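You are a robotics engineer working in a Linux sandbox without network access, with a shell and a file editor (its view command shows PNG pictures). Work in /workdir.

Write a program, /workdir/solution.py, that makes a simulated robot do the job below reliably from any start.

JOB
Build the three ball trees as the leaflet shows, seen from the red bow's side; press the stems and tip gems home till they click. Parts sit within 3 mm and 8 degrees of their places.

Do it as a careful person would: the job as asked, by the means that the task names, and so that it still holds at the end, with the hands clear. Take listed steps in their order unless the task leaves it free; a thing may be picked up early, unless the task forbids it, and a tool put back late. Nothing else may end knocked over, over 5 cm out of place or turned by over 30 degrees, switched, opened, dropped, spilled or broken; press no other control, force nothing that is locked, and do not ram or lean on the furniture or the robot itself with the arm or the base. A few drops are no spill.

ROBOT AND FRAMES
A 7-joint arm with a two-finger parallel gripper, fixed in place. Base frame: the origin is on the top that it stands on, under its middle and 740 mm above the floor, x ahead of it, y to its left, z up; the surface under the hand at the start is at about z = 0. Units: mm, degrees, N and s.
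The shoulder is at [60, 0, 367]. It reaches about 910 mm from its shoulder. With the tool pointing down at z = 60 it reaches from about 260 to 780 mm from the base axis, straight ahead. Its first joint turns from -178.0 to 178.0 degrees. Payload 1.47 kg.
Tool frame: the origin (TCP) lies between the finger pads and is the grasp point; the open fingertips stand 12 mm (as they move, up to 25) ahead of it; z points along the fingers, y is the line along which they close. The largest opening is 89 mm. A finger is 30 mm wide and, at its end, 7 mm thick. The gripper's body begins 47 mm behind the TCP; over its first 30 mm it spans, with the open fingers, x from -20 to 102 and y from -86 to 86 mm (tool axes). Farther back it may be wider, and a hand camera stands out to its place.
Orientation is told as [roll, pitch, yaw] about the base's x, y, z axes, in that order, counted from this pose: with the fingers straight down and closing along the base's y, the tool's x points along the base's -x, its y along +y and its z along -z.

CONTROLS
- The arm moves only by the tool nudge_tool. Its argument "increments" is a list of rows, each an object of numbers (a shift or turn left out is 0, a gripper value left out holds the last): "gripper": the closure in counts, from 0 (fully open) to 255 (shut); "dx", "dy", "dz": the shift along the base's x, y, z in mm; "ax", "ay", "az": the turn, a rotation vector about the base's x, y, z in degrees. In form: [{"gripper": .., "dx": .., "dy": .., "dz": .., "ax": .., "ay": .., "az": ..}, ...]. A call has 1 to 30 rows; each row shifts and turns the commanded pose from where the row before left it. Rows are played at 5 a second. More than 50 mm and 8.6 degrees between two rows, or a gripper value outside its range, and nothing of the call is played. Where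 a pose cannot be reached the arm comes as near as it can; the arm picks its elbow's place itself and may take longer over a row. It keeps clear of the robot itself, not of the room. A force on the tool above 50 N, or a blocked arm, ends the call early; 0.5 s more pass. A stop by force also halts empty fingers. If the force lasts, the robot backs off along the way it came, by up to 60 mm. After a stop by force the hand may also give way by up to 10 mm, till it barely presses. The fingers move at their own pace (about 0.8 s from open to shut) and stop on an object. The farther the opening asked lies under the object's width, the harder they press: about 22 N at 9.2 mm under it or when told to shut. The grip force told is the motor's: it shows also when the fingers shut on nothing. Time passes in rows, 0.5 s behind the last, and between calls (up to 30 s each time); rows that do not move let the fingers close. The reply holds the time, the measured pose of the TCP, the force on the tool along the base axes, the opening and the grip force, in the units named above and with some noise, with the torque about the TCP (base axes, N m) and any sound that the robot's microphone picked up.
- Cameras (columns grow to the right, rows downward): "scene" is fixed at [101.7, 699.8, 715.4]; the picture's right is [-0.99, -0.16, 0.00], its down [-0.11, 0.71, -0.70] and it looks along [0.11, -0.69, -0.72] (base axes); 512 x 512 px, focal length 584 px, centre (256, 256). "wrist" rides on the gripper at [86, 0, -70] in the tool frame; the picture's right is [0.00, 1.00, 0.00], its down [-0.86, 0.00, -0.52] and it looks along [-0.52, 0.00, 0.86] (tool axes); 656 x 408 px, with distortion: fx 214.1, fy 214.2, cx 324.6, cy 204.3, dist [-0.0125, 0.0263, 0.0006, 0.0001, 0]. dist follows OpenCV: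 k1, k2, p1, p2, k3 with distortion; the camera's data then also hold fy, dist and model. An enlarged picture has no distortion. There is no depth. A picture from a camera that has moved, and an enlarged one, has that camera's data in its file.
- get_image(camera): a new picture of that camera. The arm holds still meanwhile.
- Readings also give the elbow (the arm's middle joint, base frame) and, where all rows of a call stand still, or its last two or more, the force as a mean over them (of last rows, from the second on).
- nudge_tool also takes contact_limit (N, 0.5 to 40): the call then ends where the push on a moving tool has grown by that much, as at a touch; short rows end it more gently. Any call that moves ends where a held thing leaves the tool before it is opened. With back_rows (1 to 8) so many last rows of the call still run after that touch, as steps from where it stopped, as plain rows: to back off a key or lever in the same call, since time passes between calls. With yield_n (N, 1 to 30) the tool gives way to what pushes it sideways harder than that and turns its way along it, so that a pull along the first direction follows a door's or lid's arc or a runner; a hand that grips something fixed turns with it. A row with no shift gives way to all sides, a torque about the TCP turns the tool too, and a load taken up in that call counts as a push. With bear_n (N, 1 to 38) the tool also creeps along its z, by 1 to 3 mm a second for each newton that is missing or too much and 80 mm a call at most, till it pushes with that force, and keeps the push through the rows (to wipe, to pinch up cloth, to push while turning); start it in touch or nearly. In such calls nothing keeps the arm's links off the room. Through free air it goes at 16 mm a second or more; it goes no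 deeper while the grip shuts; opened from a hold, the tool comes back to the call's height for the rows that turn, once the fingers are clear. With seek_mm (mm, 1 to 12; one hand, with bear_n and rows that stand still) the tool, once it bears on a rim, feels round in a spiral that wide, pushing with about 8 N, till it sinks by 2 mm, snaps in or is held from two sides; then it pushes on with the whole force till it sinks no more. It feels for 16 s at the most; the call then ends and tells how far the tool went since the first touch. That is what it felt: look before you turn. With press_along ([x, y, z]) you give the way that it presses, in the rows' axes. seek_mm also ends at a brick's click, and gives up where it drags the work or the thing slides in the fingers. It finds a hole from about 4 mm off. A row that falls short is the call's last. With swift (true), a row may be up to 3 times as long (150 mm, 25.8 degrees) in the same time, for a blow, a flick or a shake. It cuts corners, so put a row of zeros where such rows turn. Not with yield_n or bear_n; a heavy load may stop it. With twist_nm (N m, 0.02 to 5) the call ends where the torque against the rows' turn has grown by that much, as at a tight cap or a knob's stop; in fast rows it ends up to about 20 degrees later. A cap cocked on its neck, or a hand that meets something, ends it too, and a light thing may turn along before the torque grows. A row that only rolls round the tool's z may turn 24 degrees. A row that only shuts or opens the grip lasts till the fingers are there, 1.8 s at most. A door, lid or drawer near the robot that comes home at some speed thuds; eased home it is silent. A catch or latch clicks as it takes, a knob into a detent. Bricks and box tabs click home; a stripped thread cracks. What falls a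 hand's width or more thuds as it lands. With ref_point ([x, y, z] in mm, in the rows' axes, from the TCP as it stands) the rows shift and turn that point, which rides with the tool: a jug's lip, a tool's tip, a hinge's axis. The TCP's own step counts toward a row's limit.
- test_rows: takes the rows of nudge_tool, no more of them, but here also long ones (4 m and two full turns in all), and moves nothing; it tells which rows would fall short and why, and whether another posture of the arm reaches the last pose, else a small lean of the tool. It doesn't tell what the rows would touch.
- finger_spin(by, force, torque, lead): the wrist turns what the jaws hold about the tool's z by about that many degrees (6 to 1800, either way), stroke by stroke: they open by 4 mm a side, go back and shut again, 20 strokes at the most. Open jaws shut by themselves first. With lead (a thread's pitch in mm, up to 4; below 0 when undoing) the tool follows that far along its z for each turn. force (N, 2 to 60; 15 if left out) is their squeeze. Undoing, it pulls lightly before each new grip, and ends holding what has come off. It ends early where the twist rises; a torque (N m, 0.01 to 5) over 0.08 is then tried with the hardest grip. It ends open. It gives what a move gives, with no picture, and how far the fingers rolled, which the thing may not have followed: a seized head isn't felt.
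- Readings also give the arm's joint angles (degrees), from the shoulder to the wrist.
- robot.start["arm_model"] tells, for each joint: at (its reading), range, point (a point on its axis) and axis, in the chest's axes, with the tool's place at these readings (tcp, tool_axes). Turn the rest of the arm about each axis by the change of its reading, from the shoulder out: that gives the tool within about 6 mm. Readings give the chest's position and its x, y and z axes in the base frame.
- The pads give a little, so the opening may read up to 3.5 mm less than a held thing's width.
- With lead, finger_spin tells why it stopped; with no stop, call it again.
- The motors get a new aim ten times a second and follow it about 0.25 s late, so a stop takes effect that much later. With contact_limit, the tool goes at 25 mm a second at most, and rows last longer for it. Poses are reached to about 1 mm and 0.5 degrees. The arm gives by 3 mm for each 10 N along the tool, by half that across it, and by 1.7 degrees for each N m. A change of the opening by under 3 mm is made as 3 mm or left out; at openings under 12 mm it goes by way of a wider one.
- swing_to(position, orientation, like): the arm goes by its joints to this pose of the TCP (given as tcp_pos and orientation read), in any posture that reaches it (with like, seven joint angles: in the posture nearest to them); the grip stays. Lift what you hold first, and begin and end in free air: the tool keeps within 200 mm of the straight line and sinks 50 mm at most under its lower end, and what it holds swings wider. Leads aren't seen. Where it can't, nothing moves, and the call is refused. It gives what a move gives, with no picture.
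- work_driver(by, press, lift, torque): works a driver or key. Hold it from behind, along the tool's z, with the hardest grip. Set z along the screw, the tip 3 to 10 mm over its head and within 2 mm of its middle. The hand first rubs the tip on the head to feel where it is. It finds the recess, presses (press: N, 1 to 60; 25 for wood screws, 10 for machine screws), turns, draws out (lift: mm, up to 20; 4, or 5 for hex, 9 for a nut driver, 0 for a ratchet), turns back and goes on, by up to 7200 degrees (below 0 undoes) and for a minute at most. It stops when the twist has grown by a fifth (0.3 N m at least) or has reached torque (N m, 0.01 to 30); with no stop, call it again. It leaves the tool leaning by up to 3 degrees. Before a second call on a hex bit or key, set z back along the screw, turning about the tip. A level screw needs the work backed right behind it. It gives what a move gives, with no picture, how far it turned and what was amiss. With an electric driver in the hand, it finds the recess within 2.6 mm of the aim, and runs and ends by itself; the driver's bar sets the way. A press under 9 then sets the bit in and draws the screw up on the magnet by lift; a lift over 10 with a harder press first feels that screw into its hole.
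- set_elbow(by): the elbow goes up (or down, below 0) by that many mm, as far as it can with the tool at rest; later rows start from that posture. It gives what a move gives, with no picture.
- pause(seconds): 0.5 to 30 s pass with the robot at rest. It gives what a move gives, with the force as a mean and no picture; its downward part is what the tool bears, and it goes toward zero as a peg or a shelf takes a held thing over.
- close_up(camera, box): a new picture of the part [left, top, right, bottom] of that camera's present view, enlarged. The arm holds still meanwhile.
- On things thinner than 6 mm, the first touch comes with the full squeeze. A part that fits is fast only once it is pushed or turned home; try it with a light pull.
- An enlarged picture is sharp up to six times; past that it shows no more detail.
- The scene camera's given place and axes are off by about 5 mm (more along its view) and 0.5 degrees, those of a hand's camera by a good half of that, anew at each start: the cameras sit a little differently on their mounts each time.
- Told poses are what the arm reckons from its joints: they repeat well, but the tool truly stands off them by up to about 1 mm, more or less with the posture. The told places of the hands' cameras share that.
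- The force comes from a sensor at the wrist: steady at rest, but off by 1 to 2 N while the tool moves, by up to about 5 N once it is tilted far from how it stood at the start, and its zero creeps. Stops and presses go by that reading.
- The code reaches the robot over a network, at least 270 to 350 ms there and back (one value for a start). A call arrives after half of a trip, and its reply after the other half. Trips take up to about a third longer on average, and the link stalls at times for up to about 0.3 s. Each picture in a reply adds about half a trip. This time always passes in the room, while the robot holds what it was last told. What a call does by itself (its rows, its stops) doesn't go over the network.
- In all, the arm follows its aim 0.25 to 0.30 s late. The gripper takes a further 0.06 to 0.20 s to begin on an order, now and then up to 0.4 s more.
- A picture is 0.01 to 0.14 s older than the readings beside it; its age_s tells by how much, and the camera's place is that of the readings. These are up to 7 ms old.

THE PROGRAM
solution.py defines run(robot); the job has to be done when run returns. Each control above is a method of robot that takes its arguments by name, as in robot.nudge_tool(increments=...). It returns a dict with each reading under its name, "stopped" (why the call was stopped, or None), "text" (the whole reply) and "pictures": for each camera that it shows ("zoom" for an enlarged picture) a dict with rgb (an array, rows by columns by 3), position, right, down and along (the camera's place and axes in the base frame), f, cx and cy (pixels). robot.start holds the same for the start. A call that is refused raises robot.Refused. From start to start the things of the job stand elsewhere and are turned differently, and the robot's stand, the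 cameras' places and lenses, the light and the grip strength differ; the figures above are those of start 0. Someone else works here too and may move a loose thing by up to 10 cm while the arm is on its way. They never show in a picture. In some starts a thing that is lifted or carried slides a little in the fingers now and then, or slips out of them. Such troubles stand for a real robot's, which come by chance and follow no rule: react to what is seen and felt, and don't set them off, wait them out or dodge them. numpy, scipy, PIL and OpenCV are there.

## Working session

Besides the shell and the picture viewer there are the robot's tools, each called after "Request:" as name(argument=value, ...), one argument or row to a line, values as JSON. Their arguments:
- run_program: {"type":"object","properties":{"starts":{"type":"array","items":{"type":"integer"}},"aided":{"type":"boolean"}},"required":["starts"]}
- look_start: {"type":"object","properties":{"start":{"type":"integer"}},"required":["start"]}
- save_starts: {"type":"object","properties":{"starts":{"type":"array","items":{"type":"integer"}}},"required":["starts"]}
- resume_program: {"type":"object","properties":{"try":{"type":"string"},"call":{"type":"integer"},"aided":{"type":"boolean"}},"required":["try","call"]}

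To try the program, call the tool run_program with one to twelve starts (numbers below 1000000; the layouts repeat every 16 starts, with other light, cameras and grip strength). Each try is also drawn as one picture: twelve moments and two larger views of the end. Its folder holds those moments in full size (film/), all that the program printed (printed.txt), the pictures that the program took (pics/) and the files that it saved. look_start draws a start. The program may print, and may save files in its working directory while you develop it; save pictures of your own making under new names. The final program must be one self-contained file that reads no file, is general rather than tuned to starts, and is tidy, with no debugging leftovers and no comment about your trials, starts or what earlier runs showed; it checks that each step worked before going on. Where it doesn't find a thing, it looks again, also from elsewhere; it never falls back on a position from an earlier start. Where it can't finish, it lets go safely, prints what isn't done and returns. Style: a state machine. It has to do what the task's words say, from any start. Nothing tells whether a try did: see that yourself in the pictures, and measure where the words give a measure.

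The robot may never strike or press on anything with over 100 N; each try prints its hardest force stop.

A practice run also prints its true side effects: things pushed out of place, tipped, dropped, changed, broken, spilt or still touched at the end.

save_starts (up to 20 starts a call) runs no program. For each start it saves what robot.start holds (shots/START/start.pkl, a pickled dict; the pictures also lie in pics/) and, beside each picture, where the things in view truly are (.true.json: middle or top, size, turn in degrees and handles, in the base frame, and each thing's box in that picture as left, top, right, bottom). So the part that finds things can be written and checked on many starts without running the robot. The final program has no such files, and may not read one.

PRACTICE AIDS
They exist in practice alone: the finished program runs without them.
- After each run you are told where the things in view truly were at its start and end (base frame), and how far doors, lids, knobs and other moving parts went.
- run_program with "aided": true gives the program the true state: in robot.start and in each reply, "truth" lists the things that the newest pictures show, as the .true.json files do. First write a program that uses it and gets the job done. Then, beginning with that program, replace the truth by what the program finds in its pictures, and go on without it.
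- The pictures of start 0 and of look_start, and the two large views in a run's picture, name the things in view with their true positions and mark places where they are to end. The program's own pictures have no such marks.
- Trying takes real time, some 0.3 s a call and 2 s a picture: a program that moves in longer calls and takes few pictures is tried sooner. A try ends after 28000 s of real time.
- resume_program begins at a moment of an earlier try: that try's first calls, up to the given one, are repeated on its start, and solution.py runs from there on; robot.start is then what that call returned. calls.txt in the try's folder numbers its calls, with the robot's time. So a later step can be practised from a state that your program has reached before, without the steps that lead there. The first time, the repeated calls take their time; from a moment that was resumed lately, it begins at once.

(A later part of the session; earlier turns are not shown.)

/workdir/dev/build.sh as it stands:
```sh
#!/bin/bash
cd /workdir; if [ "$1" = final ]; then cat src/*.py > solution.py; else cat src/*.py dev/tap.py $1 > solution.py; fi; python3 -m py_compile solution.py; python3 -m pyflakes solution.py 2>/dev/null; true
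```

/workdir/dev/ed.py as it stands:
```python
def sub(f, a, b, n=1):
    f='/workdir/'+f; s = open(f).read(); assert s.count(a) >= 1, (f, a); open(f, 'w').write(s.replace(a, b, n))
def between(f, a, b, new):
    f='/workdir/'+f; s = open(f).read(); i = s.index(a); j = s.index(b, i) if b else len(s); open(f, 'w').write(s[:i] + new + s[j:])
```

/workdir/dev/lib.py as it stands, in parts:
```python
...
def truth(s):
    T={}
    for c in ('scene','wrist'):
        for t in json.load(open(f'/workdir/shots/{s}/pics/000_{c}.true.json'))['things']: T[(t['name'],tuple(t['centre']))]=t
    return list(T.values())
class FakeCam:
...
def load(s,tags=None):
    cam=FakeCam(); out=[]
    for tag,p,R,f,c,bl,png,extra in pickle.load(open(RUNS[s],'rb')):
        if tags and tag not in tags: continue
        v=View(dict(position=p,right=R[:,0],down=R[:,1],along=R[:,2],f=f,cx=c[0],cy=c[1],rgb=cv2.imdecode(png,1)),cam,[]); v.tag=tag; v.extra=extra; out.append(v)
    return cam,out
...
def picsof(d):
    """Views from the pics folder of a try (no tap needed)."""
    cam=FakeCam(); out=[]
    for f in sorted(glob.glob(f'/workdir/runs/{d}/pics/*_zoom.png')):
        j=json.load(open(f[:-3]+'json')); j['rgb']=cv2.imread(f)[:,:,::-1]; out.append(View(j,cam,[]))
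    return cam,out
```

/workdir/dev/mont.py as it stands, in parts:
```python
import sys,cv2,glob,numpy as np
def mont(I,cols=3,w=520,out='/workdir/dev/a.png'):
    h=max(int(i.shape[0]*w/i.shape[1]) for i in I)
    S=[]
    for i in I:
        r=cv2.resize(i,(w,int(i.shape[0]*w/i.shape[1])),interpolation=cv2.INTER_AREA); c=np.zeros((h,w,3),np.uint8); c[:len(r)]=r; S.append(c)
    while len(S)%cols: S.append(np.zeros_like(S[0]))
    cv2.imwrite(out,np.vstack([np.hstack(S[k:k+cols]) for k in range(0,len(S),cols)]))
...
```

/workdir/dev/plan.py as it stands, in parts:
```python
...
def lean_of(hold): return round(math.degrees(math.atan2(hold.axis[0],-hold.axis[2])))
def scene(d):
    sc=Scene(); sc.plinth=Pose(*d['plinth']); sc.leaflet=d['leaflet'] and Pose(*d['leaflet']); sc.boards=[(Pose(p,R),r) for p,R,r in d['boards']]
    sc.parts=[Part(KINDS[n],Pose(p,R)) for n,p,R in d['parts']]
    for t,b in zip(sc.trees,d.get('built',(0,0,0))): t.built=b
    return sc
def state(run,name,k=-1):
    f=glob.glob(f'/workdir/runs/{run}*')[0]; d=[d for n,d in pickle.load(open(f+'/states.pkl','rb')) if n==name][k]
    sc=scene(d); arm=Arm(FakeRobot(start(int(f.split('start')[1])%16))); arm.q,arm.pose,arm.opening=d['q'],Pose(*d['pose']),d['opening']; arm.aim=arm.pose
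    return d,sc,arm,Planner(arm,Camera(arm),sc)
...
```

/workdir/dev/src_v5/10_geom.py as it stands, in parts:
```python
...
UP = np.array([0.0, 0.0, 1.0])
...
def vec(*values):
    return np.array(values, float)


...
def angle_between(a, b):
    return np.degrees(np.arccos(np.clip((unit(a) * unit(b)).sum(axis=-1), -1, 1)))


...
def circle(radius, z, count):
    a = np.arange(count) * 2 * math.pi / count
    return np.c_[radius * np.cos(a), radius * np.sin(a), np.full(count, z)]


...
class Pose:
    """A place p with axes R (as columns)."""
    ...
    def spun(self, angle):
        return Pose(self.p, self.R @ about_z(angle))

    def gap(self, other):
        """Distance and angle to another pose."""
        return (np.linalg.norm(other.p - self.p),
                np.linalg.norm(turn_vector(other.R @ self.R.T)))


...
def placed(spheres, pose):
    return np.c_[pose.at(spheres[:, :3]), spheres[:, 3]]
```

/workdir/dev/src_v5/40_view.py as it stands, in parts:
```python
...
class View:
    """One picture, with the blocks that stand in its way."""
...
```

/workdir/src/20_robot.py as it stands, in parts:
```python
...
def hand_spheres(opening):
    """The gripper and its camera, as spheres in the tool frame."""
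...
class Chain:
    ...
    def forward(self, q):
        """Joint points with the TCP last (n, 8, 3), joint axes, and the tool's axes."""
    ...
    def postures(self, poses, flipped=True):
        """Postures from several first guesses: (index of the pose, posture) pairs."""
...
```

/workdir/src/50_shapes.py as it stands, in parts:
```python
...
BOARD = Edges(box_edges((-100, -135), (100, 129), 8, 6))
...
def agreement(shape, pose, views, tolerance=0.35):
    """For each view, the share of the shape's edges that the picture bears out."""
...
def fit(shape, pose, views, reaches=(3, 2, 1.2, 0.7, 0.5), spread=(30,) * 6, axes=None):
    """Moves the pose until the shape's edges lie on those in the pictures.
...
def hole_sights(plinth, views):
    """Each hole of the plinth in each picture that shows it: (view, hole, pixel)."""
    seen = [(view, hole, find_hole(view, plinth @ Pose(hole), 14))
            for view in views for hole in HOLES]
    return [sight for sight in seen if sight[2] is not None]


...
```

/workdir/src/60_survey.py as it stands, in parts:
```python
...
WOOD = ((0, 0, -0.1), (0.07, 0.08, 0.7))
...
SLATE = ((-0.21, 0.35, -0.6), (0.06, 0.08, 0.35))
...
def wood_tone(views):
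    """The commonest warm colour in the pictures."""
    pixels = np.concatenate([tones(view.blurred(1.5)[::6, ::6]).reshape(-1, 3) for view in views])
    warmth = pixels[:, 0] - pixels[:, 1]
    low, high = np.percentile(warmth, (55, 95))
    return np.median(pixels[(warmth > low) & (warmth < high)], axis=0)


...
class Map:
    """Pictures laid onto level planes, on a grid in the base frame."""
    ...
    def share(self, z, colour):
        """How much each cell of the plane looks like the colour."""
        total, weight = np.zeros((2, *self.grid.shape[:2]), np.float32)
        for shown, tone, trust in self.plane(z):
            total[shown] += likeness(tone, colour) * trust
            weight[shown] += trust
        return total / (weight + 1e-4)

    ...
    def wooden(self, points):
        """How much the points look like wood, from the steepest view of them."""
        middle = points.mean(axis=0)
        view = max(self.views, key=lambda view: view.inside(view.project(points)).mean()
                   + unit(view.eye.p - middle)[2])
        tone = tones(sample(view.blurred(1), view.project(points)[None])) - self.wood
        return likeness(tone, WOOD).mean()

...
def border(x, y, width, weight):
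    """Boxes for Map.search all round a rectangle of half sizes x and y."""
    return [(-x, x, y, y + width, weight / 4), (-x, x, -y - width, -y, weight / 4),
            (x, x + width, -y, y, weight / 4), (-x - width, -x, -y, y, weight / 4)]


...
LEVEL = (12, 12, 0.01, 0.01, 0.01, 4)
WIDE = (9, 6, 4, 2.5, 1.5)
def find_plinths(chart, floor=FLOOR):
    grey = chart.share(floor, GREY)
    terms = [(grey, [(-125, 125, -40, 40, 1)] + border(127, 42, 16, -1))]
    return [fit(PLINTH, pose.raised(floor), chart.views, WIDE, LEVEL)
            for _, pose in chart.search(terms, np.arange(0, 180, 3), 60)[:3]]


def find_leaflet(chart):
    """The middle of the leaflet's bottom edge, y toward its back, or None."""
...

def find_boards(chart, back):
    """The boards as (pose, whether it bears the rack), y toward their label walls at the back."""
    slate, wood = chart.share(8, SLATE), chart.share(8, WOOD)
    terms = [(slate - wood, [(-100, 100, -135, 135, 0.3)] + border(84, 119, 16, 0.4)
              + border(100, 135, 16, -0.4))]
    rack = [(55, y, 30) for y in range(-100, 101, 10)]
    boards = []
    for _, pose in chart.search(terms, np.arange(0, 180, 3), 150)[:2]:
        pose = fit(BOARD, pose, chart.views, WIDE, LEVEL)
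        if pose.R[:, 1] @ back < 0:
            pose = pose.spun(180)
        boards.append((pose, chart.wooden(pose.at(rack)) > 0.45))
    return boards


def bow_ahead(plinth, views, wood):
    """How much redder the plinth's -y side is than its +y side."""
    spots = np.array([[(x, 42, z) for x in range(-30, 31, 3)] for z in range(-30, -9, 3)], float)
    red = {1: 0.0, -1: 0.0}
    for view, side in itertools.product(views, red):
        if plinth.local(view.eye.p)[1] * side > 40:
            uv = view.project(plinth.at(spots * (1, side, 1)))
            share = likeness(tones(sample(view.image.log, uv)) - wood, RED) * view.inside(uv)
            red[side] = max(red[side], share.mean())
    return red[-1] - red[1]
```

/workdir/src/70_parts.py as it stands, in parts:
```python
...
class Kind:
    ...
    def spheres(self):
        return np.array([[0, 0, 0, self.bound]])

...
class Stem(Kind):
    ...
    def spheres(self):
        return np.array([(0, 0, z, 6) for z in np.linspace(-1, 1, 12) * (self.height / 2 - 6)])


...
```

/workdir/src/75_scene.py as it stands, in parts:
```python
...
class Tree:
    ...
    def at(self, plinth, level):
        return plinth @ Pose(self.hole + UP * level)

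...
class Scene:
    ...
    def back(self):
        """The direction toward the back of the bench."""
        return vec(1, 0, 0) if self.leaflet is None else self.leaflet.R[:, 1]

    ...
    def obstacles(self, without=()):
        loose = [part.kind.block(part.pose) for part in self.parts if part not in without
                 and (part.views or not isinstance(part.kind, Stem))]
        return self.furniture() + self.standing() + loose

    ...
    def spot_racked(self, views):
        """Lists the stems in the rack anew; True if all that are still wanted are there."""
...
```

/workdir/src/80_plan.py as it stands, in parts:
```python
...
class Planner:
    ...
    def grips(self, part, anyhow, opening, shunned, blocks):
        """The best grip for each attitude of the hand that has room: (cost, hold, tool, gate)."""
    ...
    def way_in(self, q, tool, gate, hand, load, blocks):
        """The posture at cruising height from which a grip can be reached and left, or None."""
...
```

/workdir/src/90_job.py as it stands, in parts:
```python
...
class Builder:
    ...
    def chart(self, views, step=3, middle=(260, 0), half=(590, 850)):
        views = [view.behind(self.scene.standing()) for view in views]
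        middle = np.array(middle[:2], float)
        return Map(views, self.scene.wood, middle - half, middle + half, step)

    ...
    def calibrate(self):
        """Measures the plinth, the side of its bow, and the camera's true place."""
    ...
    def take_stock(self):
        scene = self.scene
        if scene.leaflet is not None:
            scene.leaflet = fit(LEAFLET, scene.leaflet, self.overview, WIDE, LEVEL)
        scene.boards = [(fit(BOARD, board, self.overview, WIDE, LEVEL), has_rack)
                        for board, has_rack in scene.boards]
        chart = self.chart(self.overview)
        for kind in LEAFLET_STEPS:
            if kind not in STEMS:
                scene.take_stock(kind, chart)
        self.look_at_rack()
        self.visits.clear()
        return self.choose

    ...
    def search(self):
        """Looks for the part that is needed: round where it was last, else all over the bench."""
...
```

```bash
cd /workdir/dev; cat > /tmp/e.py <<'EOF'
import sys; sys.path.insert(0,'/workdir/dev')
from ed import *
between('src/60_survey.py','def find_boards(chart, back):','def bow_ahead','''def settle(shape, rough, views):
    """The level pose that fits best, for a large thing whose place is roughly known."""
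    guesses = [rough @ Pose(shift) for shift in (UP * 0, *circle(11, 0, 4))]
    poses = [fit(shape, guess, views, WIDE, LEVEL) for guess in guesses]
    return max(poses, key=lambda pose: agreement(shape, pose, views, 1.5).sum())


def find_boards(chart, back):
    """The boards as (pose, whether it bears the rack), y toward their label walls at the back."""
    slate, wood = chart.share(8, SLATE), chart.share(8, WOOD)
    terms = [(slate - wood, [(-100, 100, -135, 135, 0.3)] + border(84, 119, 16, 0.4)
              + border(100, 135, 16, -0.4))]
    rack = [(55, y, 30) for y in range(-100, 101, 10)]
    boards = [settle(BOARD, pose.spun(0 if pose.R[:, 1] @ back > 0 else 180), chart.views)
              for _, pose in chart.search(terms, np.arange(0, 180, 3), 150)[:2]]
    return [(board, chart.wooden(board.at(rack)) > 0.45) for board in boards]


''')
sub('src/90_job.py','''        scene.boards = [(fit(BOARD, board, self.overview, WIDE, LEVEL), has_rack)
''','''        scene.boards = [(settle(BOARD, board, self.overview), has_rack)
''')
EOF
python3 /tmp/e.py
cat > t.py <<'EOF'
from lib import *
def views(X,cam):
    return [View(dict(position=p,right=R[:,0],down=R[:,1],along=R[:,2],f=f,cx=c[0],cy=c[1],rgb=cv2.imdecode(png,1)),cam,[]) for tag,p,R,f,c,_,png,e in X]
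rack = [(55, y, 30) for y in range(-100, 101, 10)]
def one(name,s,cam,O,corr,R):
    t0=time.time(); T={t['name']:vec(*t['centre']) for t in truth(s%16)}
    wood=wood_tone(O); chart=Map(O,wood,vec(260,0)-(590,850),vec(260,0)+(590,850),4)
    L=find_leaflet(chart); B=find_boards(chart,L.R[:,1]); w=[round(float(chart.wooden(b.at(rack))),2) for b,r in B]
    e0=[(b.at((55,0,0))-T['tall stem'])[:2].round(1) for b,r in B if r]
    P=corr()
    sc=Scene(); sc.plinth=P; sc.boards=[(settle(BOARD,b,O),r) for b,r in B]
    e1=[(b.at((55,0,0))-T['tall stem'])[:2].round(1) for b,r in sc.boards if r]
    ok=sc.spot_racked(R)
    print(name,*e0,*e1,w,ok,[(round(float(p.pose.gap(Pose(T[p.kind.name]))[0]),1),round(float(p.likelihood),2)) for p in sc.parts],round(time.time()-t0),flush=True)
if sys.argv[1]=='a':
  for s in (6009,7002,5000,2002,4007,3012):
    cam,V=picsof(f'025_start{s}'); V=V[:19]
    def corr():
        O=V[:11]; chart=Map(O,wood_tone(O),vec(260,0)-(590,850),vec(260,0)+(590,850),4); G=find_plinths(chart); return calibrate(cam,G[0],hole_sights(G[0],V[11:17]))
    one(s,s,cam,V[:11],corr,V[17:19])
seen=set(); D=[d for d in pickle.load(open('racks.pkl','rb')) if not (d['s'] in seen or seen.add(d['s']))]
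for d in (D[:13] if sys.argv[1]=='a' else D[13:]):
    cam=FakeCam()
    def corr(): cam.correction=Pose(*d['R'][0][7]['corr']); return Pose(*d['st']['plinth'])
    one(d['s'],d['s'],cam,views(d['O'],cam),corr,views(d['R'],cam))
EOF
sed -i '1a import sys' t.py; (timeout 560 python t.py a > /tmp/a.txt 2>&1 &  timeout 560 python t.py b > /tmp/b.txt 2>&1; wait); cat /tmp/a.txt /tmp/b.txt; cp t.py rack_test.py
```

```text
6009 [-3.9 -4. ] [1.2 1.6] [0.0, 0.89] True [(2.0, 0.7), (1.8, 0.68), (1.9, 0.66)] 5
7002 [-4.3 -5.1] [0.4 0.5] [0.0, 0.75] True [(1.1, 0.67), (0.7, 0.75), (1.0, 0.62)] 5
5000 [-0.8 -4.7] [ 0.7 -1.1] [0.0, 0.77] True [(1.2, 0.69), (1.2, 0.67), (1.2, 0.63)] 4
2002 [ 0.2 -2.5] [1.  0.4] [0.0, 0.82] True [(1.7, 0.57), (1.5, 0.58), (1.1, 0.5)] 4
4007 [-3.1  5.6] [-1.3 -1.1] [0.0, 0.81] True [(0.7, 0.6), (0.6, 0.67), (0.6, 0.69)] 4
3012 [0.4 1.8] [0.2 0.4] [0.0, 0.86] True [(0.9, 0.59), (0.7, 0.74), (1.1, 0.72)] 4
0 [-1.8  1.3] [-0.   0.3] [0.89, 0.0] True [(1.0, 0.69), (1.2, 0.54), (1.6, 0.65)] 4
1 [-5.1 -3. ] [-0.6 -0. ] [0.0, 0.77] True [(1.5, 0.65), (1.0, 0.67), (1.5, 0.68)] 4
2 [-0.4 -3.5] [ 0.5 -0.2] [0.0, 0.85] True [(1.1, 0.63), (1.3, 0.65), (1.4, 0.64)] 4
15 [1.7 1.9] [2.2 0.1] [0.0, 0.76] True [(1.0, 0.61), (1.3, 0.61), (1.6, 0.54)] 4
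4 [-0.4  0.1] [-1.6 -0. ] [0.0, 0.83] True [(1.5, 0.6), (1.6, 0.68), (1.3, 0.61)] 4
5 [-1.8 -5. ] [-1.  -0.2] [0.0, 0.84] True [(1.9, 0.62), (1.5, 0.7), (1.7, 0.67)] 4
6 [ -3.4 -10.6] [-1.2 -3.2] [0.0, 0.81] True [(1.7, 0.69), (1.5, 0.67), (1.8, 0.59)] 4
19 [-3.7 -2.8] [0.  0.2] [0.86, 0.0] True [(1.1, 0.55), (1.2, 0.65), (1.6, 0.65)] 4
27 [-3.  -1.2] [0.5 0.1] [0.79, 0.0] True [(1.6, 0.7), (1.4, 0.62), (1.8, 0.59)] 4
10 [ 0.9 -1.5] [0.2 0.4] [0.0, 0.8] True [(1.9, 0.54), (1.6, 0.68), (1.6, 0.58)] 4
12 [-3.1 -2.2] [-2.1 -1.3] [0.0, 0.89] True [(1.9, 0.64), (1.8, 0.66), (1.8, 0.57)] 4
13 [-2.8 -2.8] [-1.7 -1.1] [0.0, 0.84] True [(2.8, 0.6), (2.3, 0.62), (2.1, 0.54)] 4
14 [ 4.3 -9.8] [-1.2 -0.4] [0.0, 0.83] True [(1.3, 0.56), (1.0, 0.6), (1.5, 0.55)] 4
7 [-1.2 -0.7] [ 1.  -1.1] [0.0, 0.85] True [(1.6, 0.66), (1.6, 0.66), (1.6, 0.56)] 4
8 [1.  5.4] [ 1.  -1.2] [0.0, 0.84] True [(1.5, 0.69), (1.3, 0.7), (1.4, 0.58)] 4
9 [ 1.2 -3.2] [0.1 0.2] [0.0, 0.83] True [(1.4, 0.73), (1.0, 0.71), (1.3, 0.62)] 4
1600 [2.  1.5] [-0.4 -0.3] [0.86, 0.0] True [(1.0, 0.66), (1.2, 0.65), (1.7, 0.62)] 4
1606 [-2.3 -0.7] [ 0.1 -2.2] [0.0, 0.8] True [(1.9, 0.7), (2.0, 0.6), (1.6, 0.58)] 4
1611 [-1.4 -3.2] [0.4 0.1] [0.76, 0.0] True [(1.5, 0.7), (0.9, 0.69), (1.5, 0.61)] 4
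1612 [-3.5 -1.4] [-0.2 -1. ] [0.0, 0.85] True [(1.0, 0.61), (0.7, 0.69), (1.2, 0.69)] 4
1615 [2.1 3.2] [-2.6 -1.1] [0.0, 0.85] True [(1.6, 0.63), (1.8, 0.64), (2.1, 0.45)] 4
70001 [2.1 2.3] [ 0.5 -1.6] [0.0, 0.8] True [(1.6, 0.67), (1.3, 0.71), (1.6, 0.67)] 4
70005 [ 0.2 -3.6] [ 0.7 -0.6] [0.0, 0.77] True [(1.6, 0.62), (1.5, 0.65), (1.8, 0.63)] 4
35 [-4.1 -4.1] [-0.6 -0.3] [0.0, 0.86] True [(1.3, 0.59), (1.6, 0.65), (1.5, 0.62)] 4
40 [ 0.1 -3.2] [-1.3 -0.9] [0.0, 0.88] True [(3.2, 0.63), (2.5, 0.66), (1.2, 0.6)] 4
41 [-1.1  1.8] [ 0.6 -0.6] [0.0, 0.83] True [(1.9, 0.72), (1.5, 0.71), (1.9, 0.74)] 4
45 [0.5 3.8] [-0.1 -1.2] [0.0, 0.81] True [(1.0, 0.65), (1.0, 0.7), (1.0, 0.62)] 4
50 [-2.8  1.6] [ 0.2 -0.8] [0.0, 0.88] True [(1.4, 0.62), (1.3, 0.64), (1.5, 0.55)] 4
62 [-0.6  0.7] [ 0.4 -0.9] [0.8, 0.0] True [(1.5, 0.55), (1.0, 0.67), (1.4, 0.61)] 4
44 [-1.1 -2.1] [-0.9 -1.7] [0.0, 0.84] True [(2.1, 0.62), (1.9, 0.7), (2.1, 0.61)] 4
51 [ 0.1 -2.8] [ 1.  -0.8] [0.0, 0.79] True [(1.7, 0.72), (1.6, 0.71), (2.1, 0.65)] 4
59 [ 1.8 -0.4] [ 1.4 -0.2] [0.0, 0.72] True [(1.9, 0.63), (1.6, 0.7), (2.6, 0.5)] 4
```

```bash
cd /workdir; dev/build.sh; for s in 8025 9003 10013 11001 12014; do echo $((s%16)); done
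```

```text
9
11
13
9
14
```

Request:
run_program(
  starts=[6009,8021,9003,10013,11009,12014],
)

```text
start 6009: the program ran to its end; ended at 908 s after 504 calls; force stops 0; side effects: none; picture: runs/026_start6009/film.png
truly, at the start (base frame, mm): tree plinth middle [278.0, 131.0, 23.0], turned 119.0 degrees; trunk sleeve middle [107.0, 449.0, 12.0], turned -91.0 degrees; drilled white ball middle [247.0, -225.0, 27.0], turned 86.0 degrees; trunk sleeve middle [159.0, 589.0, 20.0], turned -45.0 degrees; drilled silver ball middle [179.0, -198.0, 32.0], turned -83.0 degrees; spacer bead middle [250.0, -160.0, 15.0], turned 91.0 degrees; drilled white ball middle [167.0, -308.0, 27.0], turned 5.0 degrees; trunk sleeve middle [214.0, 400.0, 20.0], turned -63.0 degrees; drilled silver ball middle [298.0, -333.0, 32.0], turned -71.0 degrees; spacer bead middle [324.0, -241.0, 15.0], turned -4.0 degrees; short stem middle [183.0, 435.0, 53.0], turned -90.0 degrees; tip gem middle [120.0, 506.0, 14.0], turned 97.0 degrees; tall stem middle [268.0, 435.0, 84.0], turned -90.0 degrees; tip gem middle [200.0, 543.0, 21.0], turned -5.0 degrees; medium stem middle [353.0, 435.0, 65.0], turned -90.0 degrees; tip gem middle [274.0, 580.0, 21.0], turned -173.0 degrees
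truly, at the end (base frame, mm): tree plinth middle [278.0, 131.0, 23.0], turned 119.0 degrees; trunk sleeve middle [236.0, 202.0, 54.0], turned -97.0 degrees; drilled white ball middle [275.0, 129.0, 146.0], turned -155.0 degrees; trunk sleeve middle [314.0, 57.0, 54.0], turned -107.0 degrees; drilled silver ball middle [276.0, 129.0, 90.0], turned -6.0 degrees; spacer bead middle [236.0, 201.0, 121.0], turned 172.0 degrees; drilled white ball middle [314.0, 57.0, 85.0], turned 128.0 degrees; trunk sleeve middle [276.0, 130.0, 54.0], turned -111.0 degrees; drilled silver ball middle [236.0, 201.0, 90.0], turned 101.0 degrees; spacer bead middle [275.0, 130.0, 121.0], turned 63.0 degrees; tip gem middle [275.0, 129.0, 179.0], turned -59.0 degrees; tip gem middle [236.0, 201.0, 142.0], turned 170.0 degrees; stem board middle [268.0, 490.0, 18.0], turned -90.0 degrees; leaflet middle [509.0, 141.0, 133.0], turned -92.0 degrees
6 lines [4, 6, 5] real 551 cpu 72 MB 267

start 8021: the program ran to its end; ended at 1022 s after 535 calls; force stops 0; side effects: none; picture: runs/026_start8021/film.png
truly, at the start (base frame, mm): tree plinth middle [285.0, 140.0, 23.0], turned 59.0 degrees; trunk sleeve middle [155.0, 434.0, 12.0], turned 104.0 degrees; drilled white ball middle [281.0, -139.0, 27.0], turned 24.0 degrees; trunk sleeve middle [288.0, 493.0, 20.0], turned 104.0 degrees; drilled silver ball middle [221.0, -291.0, 32.0], turned 164.0 degrees; spacer bead middle [408.0, -122.0, 11.0], turned 47.0 degrees; drilled white ball middle [371.0, -475.0, 21.0], turned -17.0 degrees; trunk sleeve middle [362.0, 498.0, 20.0], turned 36.0 degrees; drilled silver ball middle [309.0, -251.0, 32.0], turned -92.0 degrees; spacer bead middle [376.0, -226.0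, 15.0], turned -149.0 degrees; short stem middle [233.0, 435.0, 53.0], turned -90.0 degrees; tip gem middle [191.0, 582.0, 21.0], turned 76.0 degrees; tall stem middle [318.0, 435.0, 84.0], turned -90.0 degrees; tip gem middle [232.0, 398.0, 21.0], turned 1.0 degrees; medium stem middle [403.0, 435.0, 65.0], turned -90.0 degrees; tip gem middle [269.0, 570.0, 21.0], turned 19.0 degrees
truly, at the end (base frame, mm): tree plinth middle [285.0, 141.0, 23.0], turned 59.0 degrees; trunk sleeve middle [324.0, 212.0, 54.0], turned -79.0 degrees; drilled white ball middle [282.0, 142.0, 146.0], turned 90.0 degrees; trunk sleeve middle [240.0, 71.0, 54.0], turned 34.0 degrees; drilled silver ball middle [325.0, 213.0, 90.0], turned -110.0 degrees; spacer bead middle [324.0, 213.0, 121.0], turned -2.0 degrees; drilled white ball middle [241.0, 71.0, 85.0], turned -149.0 degrees; trunk sleeve middle [282.0, 143.0, 54.0], turned -7.0 degrees; drilled silver ball middle [282.0, 142.0, 90.0], turned 28.0 degrees; spacer bead middle [282.0, 142.0, 121.0], turned -25.0 degrees; tip gem middle [240.0, 72.0, 117.0], turned -40.0 degrees; tip gem middle [282.0, 142.0, 179.0], turned -106.0 degrees; tip gem middle [324.0, 213.0, 142.0], turned -22.0 degrees; leaflet middle [543.0, 149.0, 133.0], turned -81.0 degrees; ball board middle [310.0, -226.0, 18.0], turned -92.0 degrees; stem board middle [318.0, 490.0, 18.0], turned -90.0 degrees
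12 lines [4, 6, 5] real 635 cpu 70 MB 274

start 9003: the program ran to its end; ended at 974 s after 535 calls; force stops 0; side effects: none; picture: runs/026_start9003/film.png
truly, at the start (base frame, mm): tree plinth middle [331.0, -99.0, 23.0], turned 10.0 degrees; trunk sleeve middle [557.0, 269.0, 20.0], turned 109.0 degrees; drilled white ball middle [183.0, -278.0, 27.0], turned -129.0 degrees; trunk sleeve middle [646.0, 312.0, 20.0], turned 15.0 degrees; drilled silver ball middle [117.0, -224.0, 32.0], turned -129.0 degrees; spacer bead middle [205.0, -351.0, 15.0], turned 54.0 degrees; drilled white ball middle [25.0, -298.0, 27.0], turned -147.0 degrees; trunk sleeve middle [678.0, 175.0, 20.0], turned 65.0 degrees; drilled silver ball middle [115.0, -375.0, 32.0], turned -148.0 degrees; spacer bead middle [249.0, -298.0, 15.0], turned -171.0 degrees; short stem middle [543.0, 213.0, 53.0], turned -135.0 degrees; tip gem middle [508.0, 360.0, 13.0], turned 35.0 degrees; tall stem middle [603.0, 153.0, 84.0], turned -135.0 degrees; tip gem middle [686.0, 287.0, 21.0], turned 139.0 degrees; medium stem middle [663.0, 93.0, 65.0], turned -135.0 degrees; tip gem middle [466.0, 178.0, 11.0], turned 123.0 degrees
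truly, at the end (base frame, mm): tree plinth middle [331.0, -99.0, 23.0], turned 10.0 degrees; trunk sleeve middle [331.0, -96.0, 54.0], turned 37.0 degrees; drilled white ball middle [249.0, -110.0, 85.0], turned -94.0 degrees; trunk sleeve middle [412.0, -82.0, 54.0], turned -4.0 degrees; drilled silver ball middle [411.0, -82.0, 90.0], turned 167.0 degrees; spacer bead middle [331.0, -96.0, 121.0], turned 96.0 degrees; drilled white ball middle [331.0, -96.0, 146.0], turned -18.0 degrees; trunk sleeve middle [249.0, -110.0, 54.0], turned -54.0 degrees; drilled silver ball middle [330.0, -97.0, 90.0], turned -83.0 degrees; spacer bead middle [412.0, -82.0, 121.0], turned -130.0 degrees; tip gem middle [250.0, -110.0, 117.0], turned -43.0 degrees; tip gem middle [331.0, -96.0, 179.0], turned 111.0 degrees; tip gem middle [412.0, -82.0, 142.0], turned 151.0 degrees; leaflet middle [572.0, -228.0, 133.0], turned -130.0 degrees; ball board middle [145.0, -325.0, 18.0], turned -129.0 degrees
6 lines [4, 6, 5] real 601 cpu 81 MB 275

start 10013: the program ran to its end; ended at 996 s after 574 calls; force stops 0; side effects: none; picture: runs/026_start10013/film.png
truly, at the start (base frame, mm): tree plinth middle [296.0, 137.0, 23.0], turned 91.0 degrees; trunk sleeve middle [217.0, 572.0, 20.0], turned 4.0 degrees; drilled white ball middle [309.0, -86.0, 27.0], turned 38.0 degrees; trunk sleeve middle [396.0, 442.0, 20.0], turned -136.0 degrees; drilled silver ball middle [222.0, -276.0, 32.0], turned 83.0 degrees; spacer bead middle [313.0, -288.0, 11.0], turned -149.0 degrees; drilled white ball middle [426.0, -269.0, 27.0], turned -34.0 degrees; trunk sleeve middle [178.0, 424.0, 12.0], turned -52.0 degrees; drilled silver ball middle [318.0, -205.0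, 32.0], turned -90.0 degrees; spacer bead middle [399.0, -171.0, 15.0], turned 151.0 degrees; short stem middle [233.0, 485.0, 53.0], turned -90.0 degrees; tip gem middle [44.0, 473.0, 13.0], turned 86.0 degrees; tall stem middle [318.0, 485.0, 84.0], turned -90.0 degrees; tip gem middle [319.0, 527.0, 21.0], turned 113.0 degrees; medium stem middle [403.0, 485.0, 65.0], turned -90.0 degrees; tip gem middle [365.0, 514.0, 21.0], turned -19.0 degrees
truly, at the end (base frame, mm): tree plinth middle [296.0, 137.0, 23.0], turned 91.0 degrees; drilled white ball middle [293.0, 136.0, 146.0], turned 104.0 degrees; trunk sleeve middle [295.0, 54.0, 54.0], turned -43.0 degrees; drilled silver ball middle [222.0, -276.0, 32.0], turned 83.0 degrees; spacer bead middle [313.0, -288.0, 11.0], turned -149.0 degrees; drilled white ball middle [295.0, 55.0, 85.0], turned 146.0 degrees; trunk sleeve middle [293.0, 137.0, 54.0], turned -41.0 degrees; drilled silver ball middle [294.0, 137.0, 90.0], turned -59.0 degrees; spacer bead middle [293.0, 136.0, 121.0], turned -161.0 degrees; tip gem middle [295.0, 55.0, 117.0], turned -2.0 degrees; tip gem middle [293.0, 137.0, 179.0], turned 47.0 degrees; medium stem middle [291.0, 219.0, 79.0], turned -97.0 degrees; tip gem middle [365.0, 514.0, 21.0], turned -19.0 degrees; leaflet middle [568.0, 154.0, 133.0], turned -86.0 degrees; ball board middle [318.0, -180.0, 18.0], turned -90.0 degrees
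26 lines [4, 6, 1] real 610 cpu 104 MB 335

start 11009: the program ran to its end; ended at 906 s after 497 calls; force stops 0; side effects: none; picture: runs/026_start11009/film.png
truly, at the start (base frame, mm): tree plinth middle [308.0, 178.0, 23.0], turned -73.0 degrees; trunk sleeve middle [112.0, 417.0, 12.0], turned 79.0 degrees; drilled white ball middle [316.0, -231.0, 27.0], turned -70.0 degrees; trunk sleeve middle [281.0, 393.0, 20.0], turned -1.0 degrees; drilled silver ball middle [263.0, -142.0, 32.0], turned -132.0 degrees; spacer bead middle [408.0, -206.0, 15.0], turned 81.0 degrees; drilled white ball middle [231.0, -399.0, 19.0], turned -146.0 degrees; trunk sleeve middle [327.0, 356.0, 12.0], turned -6.0 degrees; drilled silver ball middle [338.0, -326.0, 32.0], turned -28.0 degrees; spacer bead middle [406.0, -307.0, 15.0], turned 26.0 degrees; short stem middle [231.0, 434.0, 53.0], turned -92.0 degrees; tip gem middle [212.0, 536.0, 21.0], turned -163.0 degrees; tall stem middle [316.0, 431.0, 84.0], turned -92.0 degrees; tip gem middle [267.0, 522.0, 21.0], turned 114.0 degrees; medium stem middle [401.0, 427.0, 65.0], turned -92.0 degrees; tip gem middle [233.0, 395.0, 21.0], turned 99.0 degrees
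truly, at the end (base frame, mm): tree plinth middle [308.0, 178.0, 23.0], turned -73.0 degrees; drilled white ball middle [286.0, 258.0, 85.0], turned 50.0 degrees; trunk sleeve middle [287.0, 257.0, 54.0], turned -45.0 degrees; drilled silver ball middle [312.0, 179.0, 90.0], turned -107.0 degrees; spacer bead middle [336.0, 101.0, 121.0], turned 118.0 degrees; drilled white ball middle [312.0, 180.0, 146.0], turned -42.0 degrees; trunk sleeve middle [336.0, 101.0, 54.0], turned -27.0 degrees; drilled silver ball middle [336.0, 101.0, 90.0], turned 73.0 degrees; spacer bead middle [311.0, 179.0, 121.0], turned 93.0 degrees; tip gem middle [287.0, 258.0, 117.0], turned 170.0 degrees; tip gem middle [311.0, 179.0, 179.0], turned 88.0 degrees; tip gem middle [335.0, 101.0, 142.0], turned 34.0 degrees; leaflet middle [578.0, 175.0, 133.0], turned -90.0 degrees; stem board middle [320.0, 485.0, 18.0], turned -92.0 degrees
5 lines [4, 6, 5] real 539 cpu 61 MB 271

start 12014: the program ran to its end; ended at 902 s after 492 calls; force stops 0; side effects: none; picture: runs/026_start12014/film.png
truly, at the start (base frame, mm): tree plinth middle [312.0, 149.0, 23.0], turned 128.0 degrees; trunk sleeve middle [74.0, 553.0, 12.0], turned -13.0 degrees; drilled white ball middle [412.0, -258.0, 27.0], turned 28.0 degrees; trunk sleeve middle [408.0, 619.0, 12.0], turned -177.0 degrees; drilled silver ball middle [238.0, -163.0, 32.0], turned -88.0 degrees; spacer bead middle [344.0, -259.0, 15.0], turned -25.0 degrees; drilled white ball middle [197.0, -286.0, 27.0], turned -60.0 degrees; trunk sleeve middle [347.0, 604.0, 16.0], turned -84.0 degrees; drilled silver ball middle [303.0, -420.0, 24.0], turned -123.0 degrees; spacer bead middle [379.0, -139.0,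 15.0], turned 176.0 degrees; short stem middle [233.0, 435.0, 53.0], turned -90.0 degrees; tip gem middle [204.0, 532.0, 21.0], turned 141.0 degrees; tall stem middle [318.0, 435.0, 84.0], turned -90.0 degrees; tip gem middle [244.0, 393.0, 21.0], turned 96.0 degrees; medium stem middle [403.0, 435.0, 65.0], turned -90.0 degrees; tip gem middle [368.0, 512.0, 21.0], turned 121.0 degrees
truly, at the end (base frame, mm): tree plinth middle [312.0, 149.0, 23.0], turned 128.0 degrees; trunk sleeve middle [359.0, 82.0, 54.0], turned -85.0 degrees; drilled white ball middle [360.0, 82.0, 85.0], turned 63.0 degrees; trunk sleeve middle [309.0, 148.0, 54.0], turned 116.0 degrees; drilled silver ball middle [310.0, 147.0, 90.0], turned -41.0 degrees; spacer bead middle [310.0, 147.0, 121.0], turned 43.0 degrees; drilled white ball middle [309.0, 147.0, 146.0], turned 41.0 degrees; trunk sleeve middle [259.0, 212.0, 54.0], turned 131.0 degrees; drilled silver ball middle [259.0, 212.0, 90.0], turned -7.0 degrees; spacer bead middle [260.0, 212.0, 121.0], turned -118.0 degrees; tip gem middle [360.0, 82.0, 117.0], turned 73.0 degrees; tall stem middle [309.0, 147.0, 98.0], turned -112.0 degrees; tip gem middle [309.0, 147.0, 179.0], turned 47.0 degrees; tip gem middle [259.0, 212.0, 142.0], turned 104.0 degrees; stem board middle [318.0, 490.0, 18.0], turned -90.0 degrees; leaflet middle [545.0, 144.0, 133.0], turned -87.0 degrees
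1 lines [4, 6, 5] real 557 cpu 57 MB 270
```

```bash
cd /workdir; for s in 6009 8021 9003 11009 12014; do echo == $s; grep -v '^ \|^---\|done$' runs/026_start$s/full.txt; done; echo; grep -v '^    [\[l]' runs/026_start10013/full.txt | awk '/--- trunk sleeve right/{f=1} /--- silver/{f=0} f' | cut -c1-170 | head -90; grep 'stock trunk' runs/026_start10013/full.txt | head -1
```

```text
== 6009
pick: the silver ball has moved
> recover 65
inspect: no silver ball is to be made out where one was seen
> recover 67
> search 67
> find_plinth 76
== 8021
STOP stopped in row 4: the held thing left the tool; the commanded pose is now the measured one [363.7, 499.4, 184.8] 0.0
pick: the part has left the fingers
> recover 44
> lose 44
> search 44
pick: the spacer bead has moved
> recover 78
inspect: no spacer bead is to be made out where one was seen
> recover 80
> search 80
lower: the white ball did not go on
> recover 103
== 9003
pick: the fingers did not close on the trunk sleeve
> recover 37
inspect: no trunk sleeve is to be made out where one was seen
> recover 39
> search 39
> press 119
== 11009
pick: the fingers did not close on the spacer bead
> recover 79
inspect: no spacer bead is to be made out where one was seen
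> recover 81
> search 81
== 12014
> find_plinth 46

--- trunk sleeve right 455
> search 60
  stock trunk sleeve []
--- trunk sleeve right 484
> search 73
  stock trunk sleeve [array([213., 845.,  15.])]
--- trunk sleeve right 531
  located [211.68 835.73  13.62] 0.0 0.93 0.51
  plan None
  plan None
  plan None
  plan None
  plan None
  plan None
prepare: there is no way to grip the trunk sleeve
> recover 89
--- trunk sleeve right 540
  located [211.81 835.76  13.21] 0.0 0.93 0.37
  plan None
  plan None
  plan None
  plan None
  plan None
  plan None
prepare: there is no way to grip the trunk sleeve
> recover 91
--- trunk sleeve right 549
> search 91
  stock trunk sleeve [array([212., 836.,  13.])]
--- trunk sleeve right 577
  located [211.8  836.39  13.38] 2.0 0.71 0.18
  plan None
  plan None
  plan None
  plan None
  plan None
  plan None
prepare: there is no way to grip the trunk sleeve
> recover 104
--- trunk sleeve right 589
  located [211.38 835.94  13.32] 0.0 0.95 0.35
  plan None
  plan None
  plan None
  plan None
  plan None
  plan None
prepare: there is no way to grip the trunk sleeve
> recover 106
--- trunk sleeve right 597
> search 106
  stock trunk sleeve [array([211., 836.,  13.])]
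--- trunk sleeve right 634
> search 119
  stock trunk sleeve [array([211., 836.,  13.])]
> give_up 133
  stock trunk sleeve [array([219., 575.,  15.]), array([402., 449.,  15.]), array([180., 428.,  15.])]
```

View /workdir/runs/026_start10013/film.png

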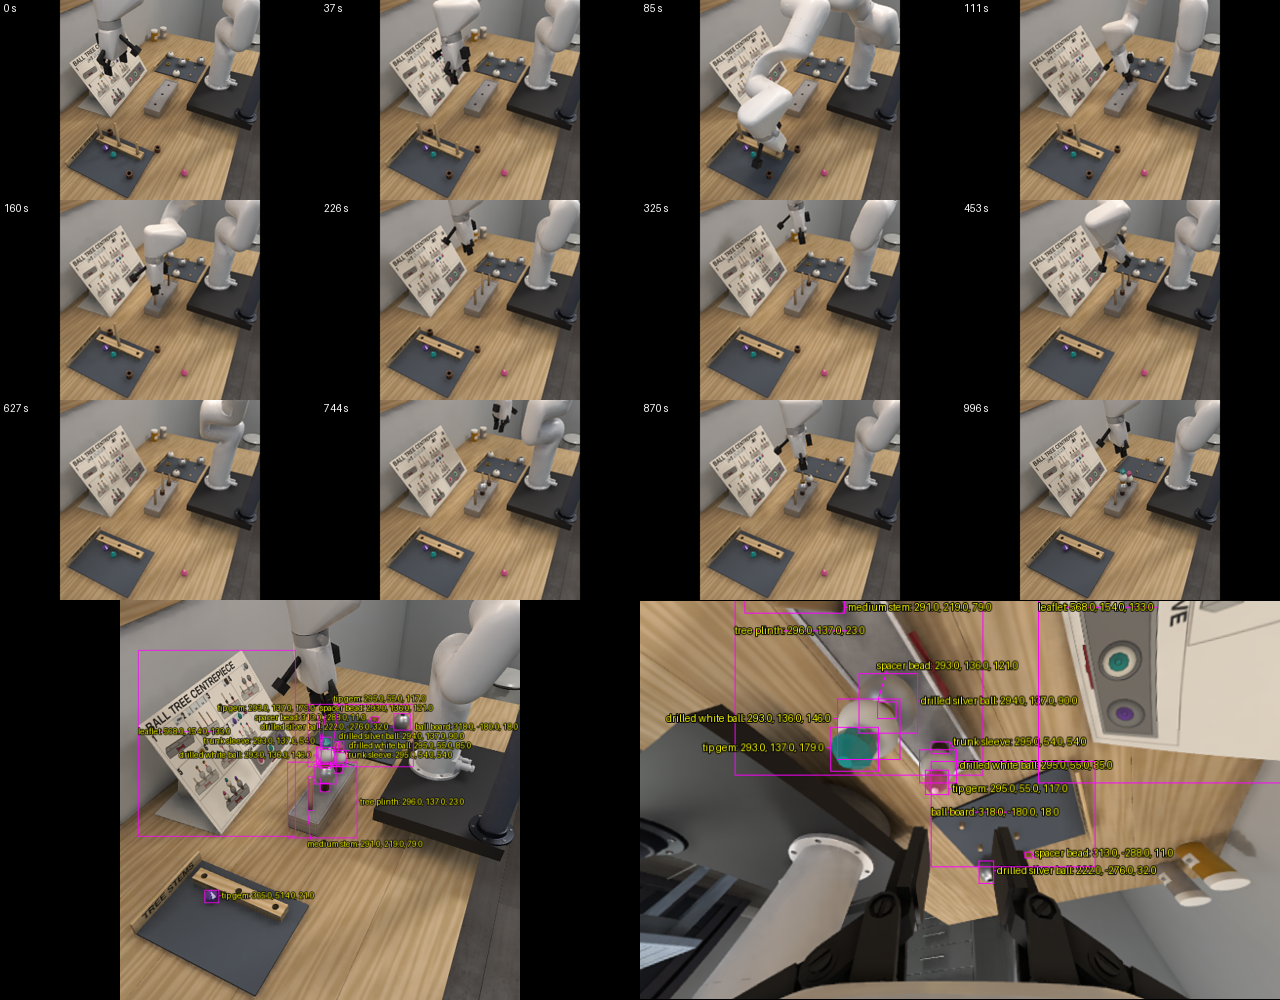

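```bash
cd /workdir; grep -v '^    [\[l]' runs/026_start10013/full.txt | awk '/--- trunk sleeve/{f=1} /--- trunk sleeve right/{f=0} f' | cut -c1-190 | head -70; cat dev/plan.py
```

```text
--- trunk sleeve left 226
  located [218.04 572.57  20.7 ] 0.0 0.92 0.45
  plan (1.9, array([ 0. ,  0. , 17.8]), -10, 'slant', 10, 40)
  fit pick [-0.73 -0.19  0.05] 0.89
HEARD thud
STOP the held thing left the tool; the commanded pose is now the measured one [278.0, 520.8, 261.4] 0.0
carry: a swing was stopped: the held thing left the tool; the commanded pose is now the measured one
> recover 37
> lose 37
> search 37
  stock trunk sleeve [array([404., 435.,  15.]), array([179., 426.,  15.])]
--- trunk sleeve left 270
  located [396.55 442.65  21.32] 0.0 0.87 0.53
  plan (1.8, array([-0. ,  0. , 17.8]), -20, 'slant', 20, 40)
  fit pick [0.01 0.53 0.04] 0.88
  way True (0.2, 3.0)
  hold [ 1.18 -1.18  0.11] [-0.12  0.37  0.07] 0.87 24.0
  fit hover [-0.33  0.27 -0.  ] 0.92
  hold [ 0.74  0.1  -1.27] [ 0.09  1.73 -0.02] 0.81 24.0
  fit sight [-1.09 -0.2  -0.  ] 0.67
  sight True [-82.05   1.38   0.  ]
  fit bears [ 1.   -0.23  0.03] 0.8
--- trunk sleeve middle 324
  located [178.76 424.84  12.88] 0.0 0.95 0.54
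  plan (3.3, array([ 4. ,  0. , 20.3]), -30, 'slant', 30, 40)
  fit pick [-0.97 -0.59  0.08] 0.91
  way True (0.8, 27.0)
  hold [ 2.29 -0.96 -1.76] [ 0.07  2.49 -0.04] 0.77 23.6
  fit hover [-0.36  0.27 -0.  ] 0.94
  hold [ 0.13 -0.   -0.62] [-0.04  0.51  0.03] 0.83 23.6
  fit sight [-0.68 -0.38  0.  ] 0.78
  sight True [-0.06  0.57  0.  ]
lower: the trunk sleeve did not go on
> recover 53
  way True (0.7, 24.0)
  hold [-0.11  0.45 -0.06] [ 0.05 -0.03 -0.03] 0.83 23.6
  fit hover [-0.51 -0.43  0.  ] 0.87
  hold [0.33 0.06 0.17] [ 0.08 -0.09 -0.05] 0.84 23.6
  fit sight [ 0.18 -0.11  0.  ] 0.77
  sight True [-0.18  0.39  0.  ]
lower: the trunk sleeve did not go on
> recover 56
  way True (0.6, 24.0)
  hold [-0.31  0.08 -0.28] [ 0.08  0.09 -0.05] 0.84 23.6
  fit hover [-0.61 -0.45  0.  ] 0.87
  hold [-0.06 -0.    0.27] [ 0.04  0.04 -0.03] 0.84 23.6
  fit sight [-0.17 -0.66  0.  ] 0.76
  sight True [-0.84  0.57  0.  ]
HEARD thud
  fit bears [0.24 0.98 0.08] 0.78
from lib import *
import sys
class FakeRobot:
    def __init__(s,st): s.start=st
def lean_of(hold): return round(math.degrees(math.atan2(hold.axis[0],-hold.axis[2])))
def scene(d):
    sc=Scene(); sc.plinth=Pose(*d['plinth']); sc.leaflet=d['leaflet'] and Pose(*d['leaflet']); sc.boards=[(Pose(p,R),r) for p,R,r in d['boards']]
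    sc.parts=[Part(KINDS[n],Pose(p,R)) for n,p,R in d['parts']]
    for t,b in zip(sc.trees,d.get('built',(0,0,0))): t.built=b
    return sc
def state(run,name,k=-1):
    f=glob.glob(f'/workdir/runs/{run}*')[0]; d=[d for n,d in pickle.load(open(f+'/states.pkl','rb')) if n==name][k]
    sc=scene(d); arm=Arm(FakeRobot(start(int(f.split('start')[1])%16))); arm.q,arm.pose,arm.opening=d['q'],Pose(*d['pose']),d['opening']; arm.aim=arm.pose
    return d,sc,arm,Planner(arm,Camera(arm),sc)
def hop(arm,sc,q):
    r=arm.route(q,sc.obstacles()); arm.q=q; arm.pose=arm.aim=arm.pose_of(q); return '!NOROUTE' if r is None else '+'*(len(r)-1)
def one(arm,pl,sc,p,tree):
    kind=p.kind; tilt=round(float(angle_between(p.pose.axis,UP))); t=f'{kind.name[:3]}/{tilt}'
    for stage in range(4):
        B=sc.obstacles([p]); r=pl.pick(p,False,lambda h:pl.onto_tree(tree,h),[],B); direct=r is not None
        r=r or pl.pick(p,False,lambda h:pl.onto_board(kind,h),[],B) or pl.pick(p,True,lambda h:pl.onto_board(kind,h),[],B); 
        if r is None: sc.parts.remove(p); return t+f' NONE{p.pose.p.round()}'
        arm.opening=r[2]; t+=hop(arm,sc,r[0].top); sc.parts.remove(p); arm.opening=2*kind.radius; arm.load=placed(kind.spheres(),r[1])
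        up=arm.chain.follow(arm.q,arm.pose,arm.cruise_pose(r[0].goal,arm.hand()))
        if up is not None: arm.q=up[-1]
        w=next(pl.onto_tree(tree,r[1],1.5) if direct else pl.onto_board(kind,r[1],1),None)
        if w is None: arm.load=np.zeros((0,4)); return t+' NOWAY'
        t+=f':{r[0].cost:.1f},s{angle_between(r[0].goal.axis,-UP):.0f},l{lean_of(r[1])}'+(f',d{w.drop:.0f}' if w.drop>4 else '')+hop(arm,sc,w.top); arm.load=np.zeros((0,4))
        if direct: return t
        p=Part(kind,w.goal@r[1]); sc.parts.append(p); t+=f'>ASIDE{angle_between(p.pose.axis,UP):.0f}'
    sc.parts.remove(p); return t+' LOOP'
if __name__=='__main__':
    D=pickle.load(open('scenes.pkl','rb'))
    for s in ([int(a) for a in sys.argv[1:]] or sorted(D)):
        sc=scene(D[s]); arm=Arm(FakeRobot(start(s))); pl=Planner(arm,Camera(arm),sc); t0=time.time(); out=[]
        while sc.next_step():
            tree,kind=sc.next_step(); parts=[p for p in sc.parts if p.kind is kind]
            if parts: out.append(one(arm,pl,sc,parts[0],tree))
            tree.built+=1
        print(s,round(time.time()-t0),' '.join(out),flush=True)
```

```bash
cd /workdir/dev; cat > t.py <<'EOF'
from plan import *
S=pickle.load(open('/workdir/runs/026_start10013/states.pkl','rb'))
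ks=[i for i,(n,d) in enumerate([x for x in S if x[0]=='prepare']) if any(p[1][1]>800 for p in d['parts'])]
d,sc,arm,pl=state('026_start10013','prepare',ks[0])
p=[p for p in sc.parts if p.pose.p[1]>800][0]; B=sc.obstacles([p])
G=list(pl.grips(p,False,40,[],B)); which,q=pl.chain.postures([g[2] for g in G]); print(len(G),sorted(set(which.tolist())))
for k,qq in list(zip(which,q))[:14]:
    _,hold,tool,gate=G[k]; hand=hand_spheres(40)
    pts=pl.chain.forward(qq[None])[0][0]
    print(k,round(G[k][0],1),round(angle_between(tool.axis,-UP)),lean_of(hold),qq.round(),round(np.linalg.norm(pts[5]-pts[0])),pl.way_in(qq,tool,gate,hand,placed(p.kind.spheres(),hold),B) is not None)
print(pl.chain.points, pl.chain.at)
EOF
timeout 300 python t.py; grep -n -A22 'sight True \[-0.06  0.57' ../runs/026_start10013/full.txt | cut -c1-120; grep -B24 'white ball did not go on' ../runs/026_start8021/full.txt | cut -c1-120;  grep -A14 'white ball did not go on' ../runs/026_start8021/full.txt | cut -c1-120
```

```text
220 []
[[ 59.9   0.  366.9]
 [ 59.9   0.  366.9]
 [ 49.9 -13.8 659.4]
 [ 76.   31.7 662.5]
 [246.1 327.7 580.5]
 [246.1 327.7 580.5]
 [284.1 393.5 483.5]
 [284.1 393.4 333.7]] [  54.18   -3.33    6.03  119.55    0.36   63.8  -120.05]
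153:  sight True [-0.06  0.57  0.  ]
154-    low [] -6.0 [ 0.3  0.1 -0.1] False False
155-    low [] -3.8 [ 0.3  0.  -0.3] False False
156-    low ['feel'] 6.6 [1.1 0.5 0.8] True False
157-    low ['rub'] 6.6 [1.4 0.6 3.6] False False
158-    low ['feel'] 6.6 [ 0.5 -0.2  1.2] True False
159-    low ['rub'] 6.6 [1.  0.8 3.2] False False
160-    low ['feel'] 6.6 [1.5 0.7 0.4] True False
161-    low ['rub'] 6.6 [1.3 1.  3.2] False False
162-    low ['feel'] 6.6 [1.6 0.4 0.7] True False
163-    low ['rub'] 6.6 [1.5 0.6 3.2] False False
164-    low ['feel'] 6.6 [ 0.7 -0.3  0.6] True False
165-    low ['rub'] 6.7 [1.3 0.7 3.1] False False
166-    low ['feel'] 6.6 [1.5 0.  1. ] True False
167-    low ['rub'] 6.7 [1.1 0.4 2.9] False False
168-    low ['feel'] 6.6 [ 0.9 -0.2  0.2] True False
169-lower: the trunk sleeve did not go on
170-> recover 53
171-  way True (0.7, 24.0)
172-    [53 hover]
173-  hold [-0.11  0.45 -0.06] [ 0.05 -0.03 -0.03] 0.83 23.6
174-    [54 hover]
175-  fit hover [-0.51 -0.43  0.  ] 0.87
  way True (0.1, 0.0)
    [100 hover]
  hold [-0.31  0.37 -1.45] [ 0. -0.  0.] 0.0 40.9
    [101 hover]
  fit hover [ 0.02 -0.1   0.  ] 0.91
    [102 aim]
  hold [-0.24  0.19  0.13] [-0. -0. -0.] 0.0 40.9
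  fit sight [-0.87  0.61  0.  ] 0.74
  sight True [-82.12   1.49   0.  ]
    low [] -5.8 [0.5 0.3 0. ] False False
    low [] -3.8 [0.5 0.5 0. ] False False
    low ['feel'] 6.5 [1.  0.1 0.9] True False
    low ['rub'] 6.6 [1.  0.1 3.5] False False
    low ['feel'] 6.5 [ 1.2 -0.3  1. ] True False
    low ['rub'] 6.6 [1.4 0.  3.6] False False
    low ['feel'] 6.6 [0.4 0.5 1.4] True False
    low ['rub'] 6.7 [ 0.7 -0.2  3.6] False False
    low ['feel'] 6.7 [0.6 0.3 1. ] True False
    low ['rub'] 6.7 [0.8 0.2 3.8] False False
    low ['feel'] 6.7 [ 0.9 -0.2  1.8] True False
    low ['rub'] 6.7 [ 0.8 -0.3  3.8] False False
    low ['feel'] 6.7 [0.4 0.2 1.6] True False
    low ['rub'] 6.7 [0.4 0.1 3.9] False False
    low ['feel'] 6.6 [1.1 0.  0.2] True False
lower: the white ball did not go on
lower: the white ball did not go on
> recover 103
  way True (0.1, 0.0)
    [103 hover]
  hold [ 0.06  0.19 -0.17] [ 0. -0.  0.] 0.0 40.9
    [104 hover]
  fit hover [-0.14 -0.32  0.  ] 0.92
    [105 aim]
  hold [ 0.02 -0.45  0.15] [ 0. -0.  0.] 0.0 40.9
  fit sight [0.  0.1 0. ] 0.72
  sight True [-82.03   1.54   0.  ]
    low [] -5.7 [ 0.2  0.1 -0.3] False False
    low [] -3.9 [0.2 0.5 0. ] False False
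    low ['feel'] 6.7 [0.6 0.4 0.4] True False
    low ['rub'] 6.8 [0.5 0.7 3.7] False False
```

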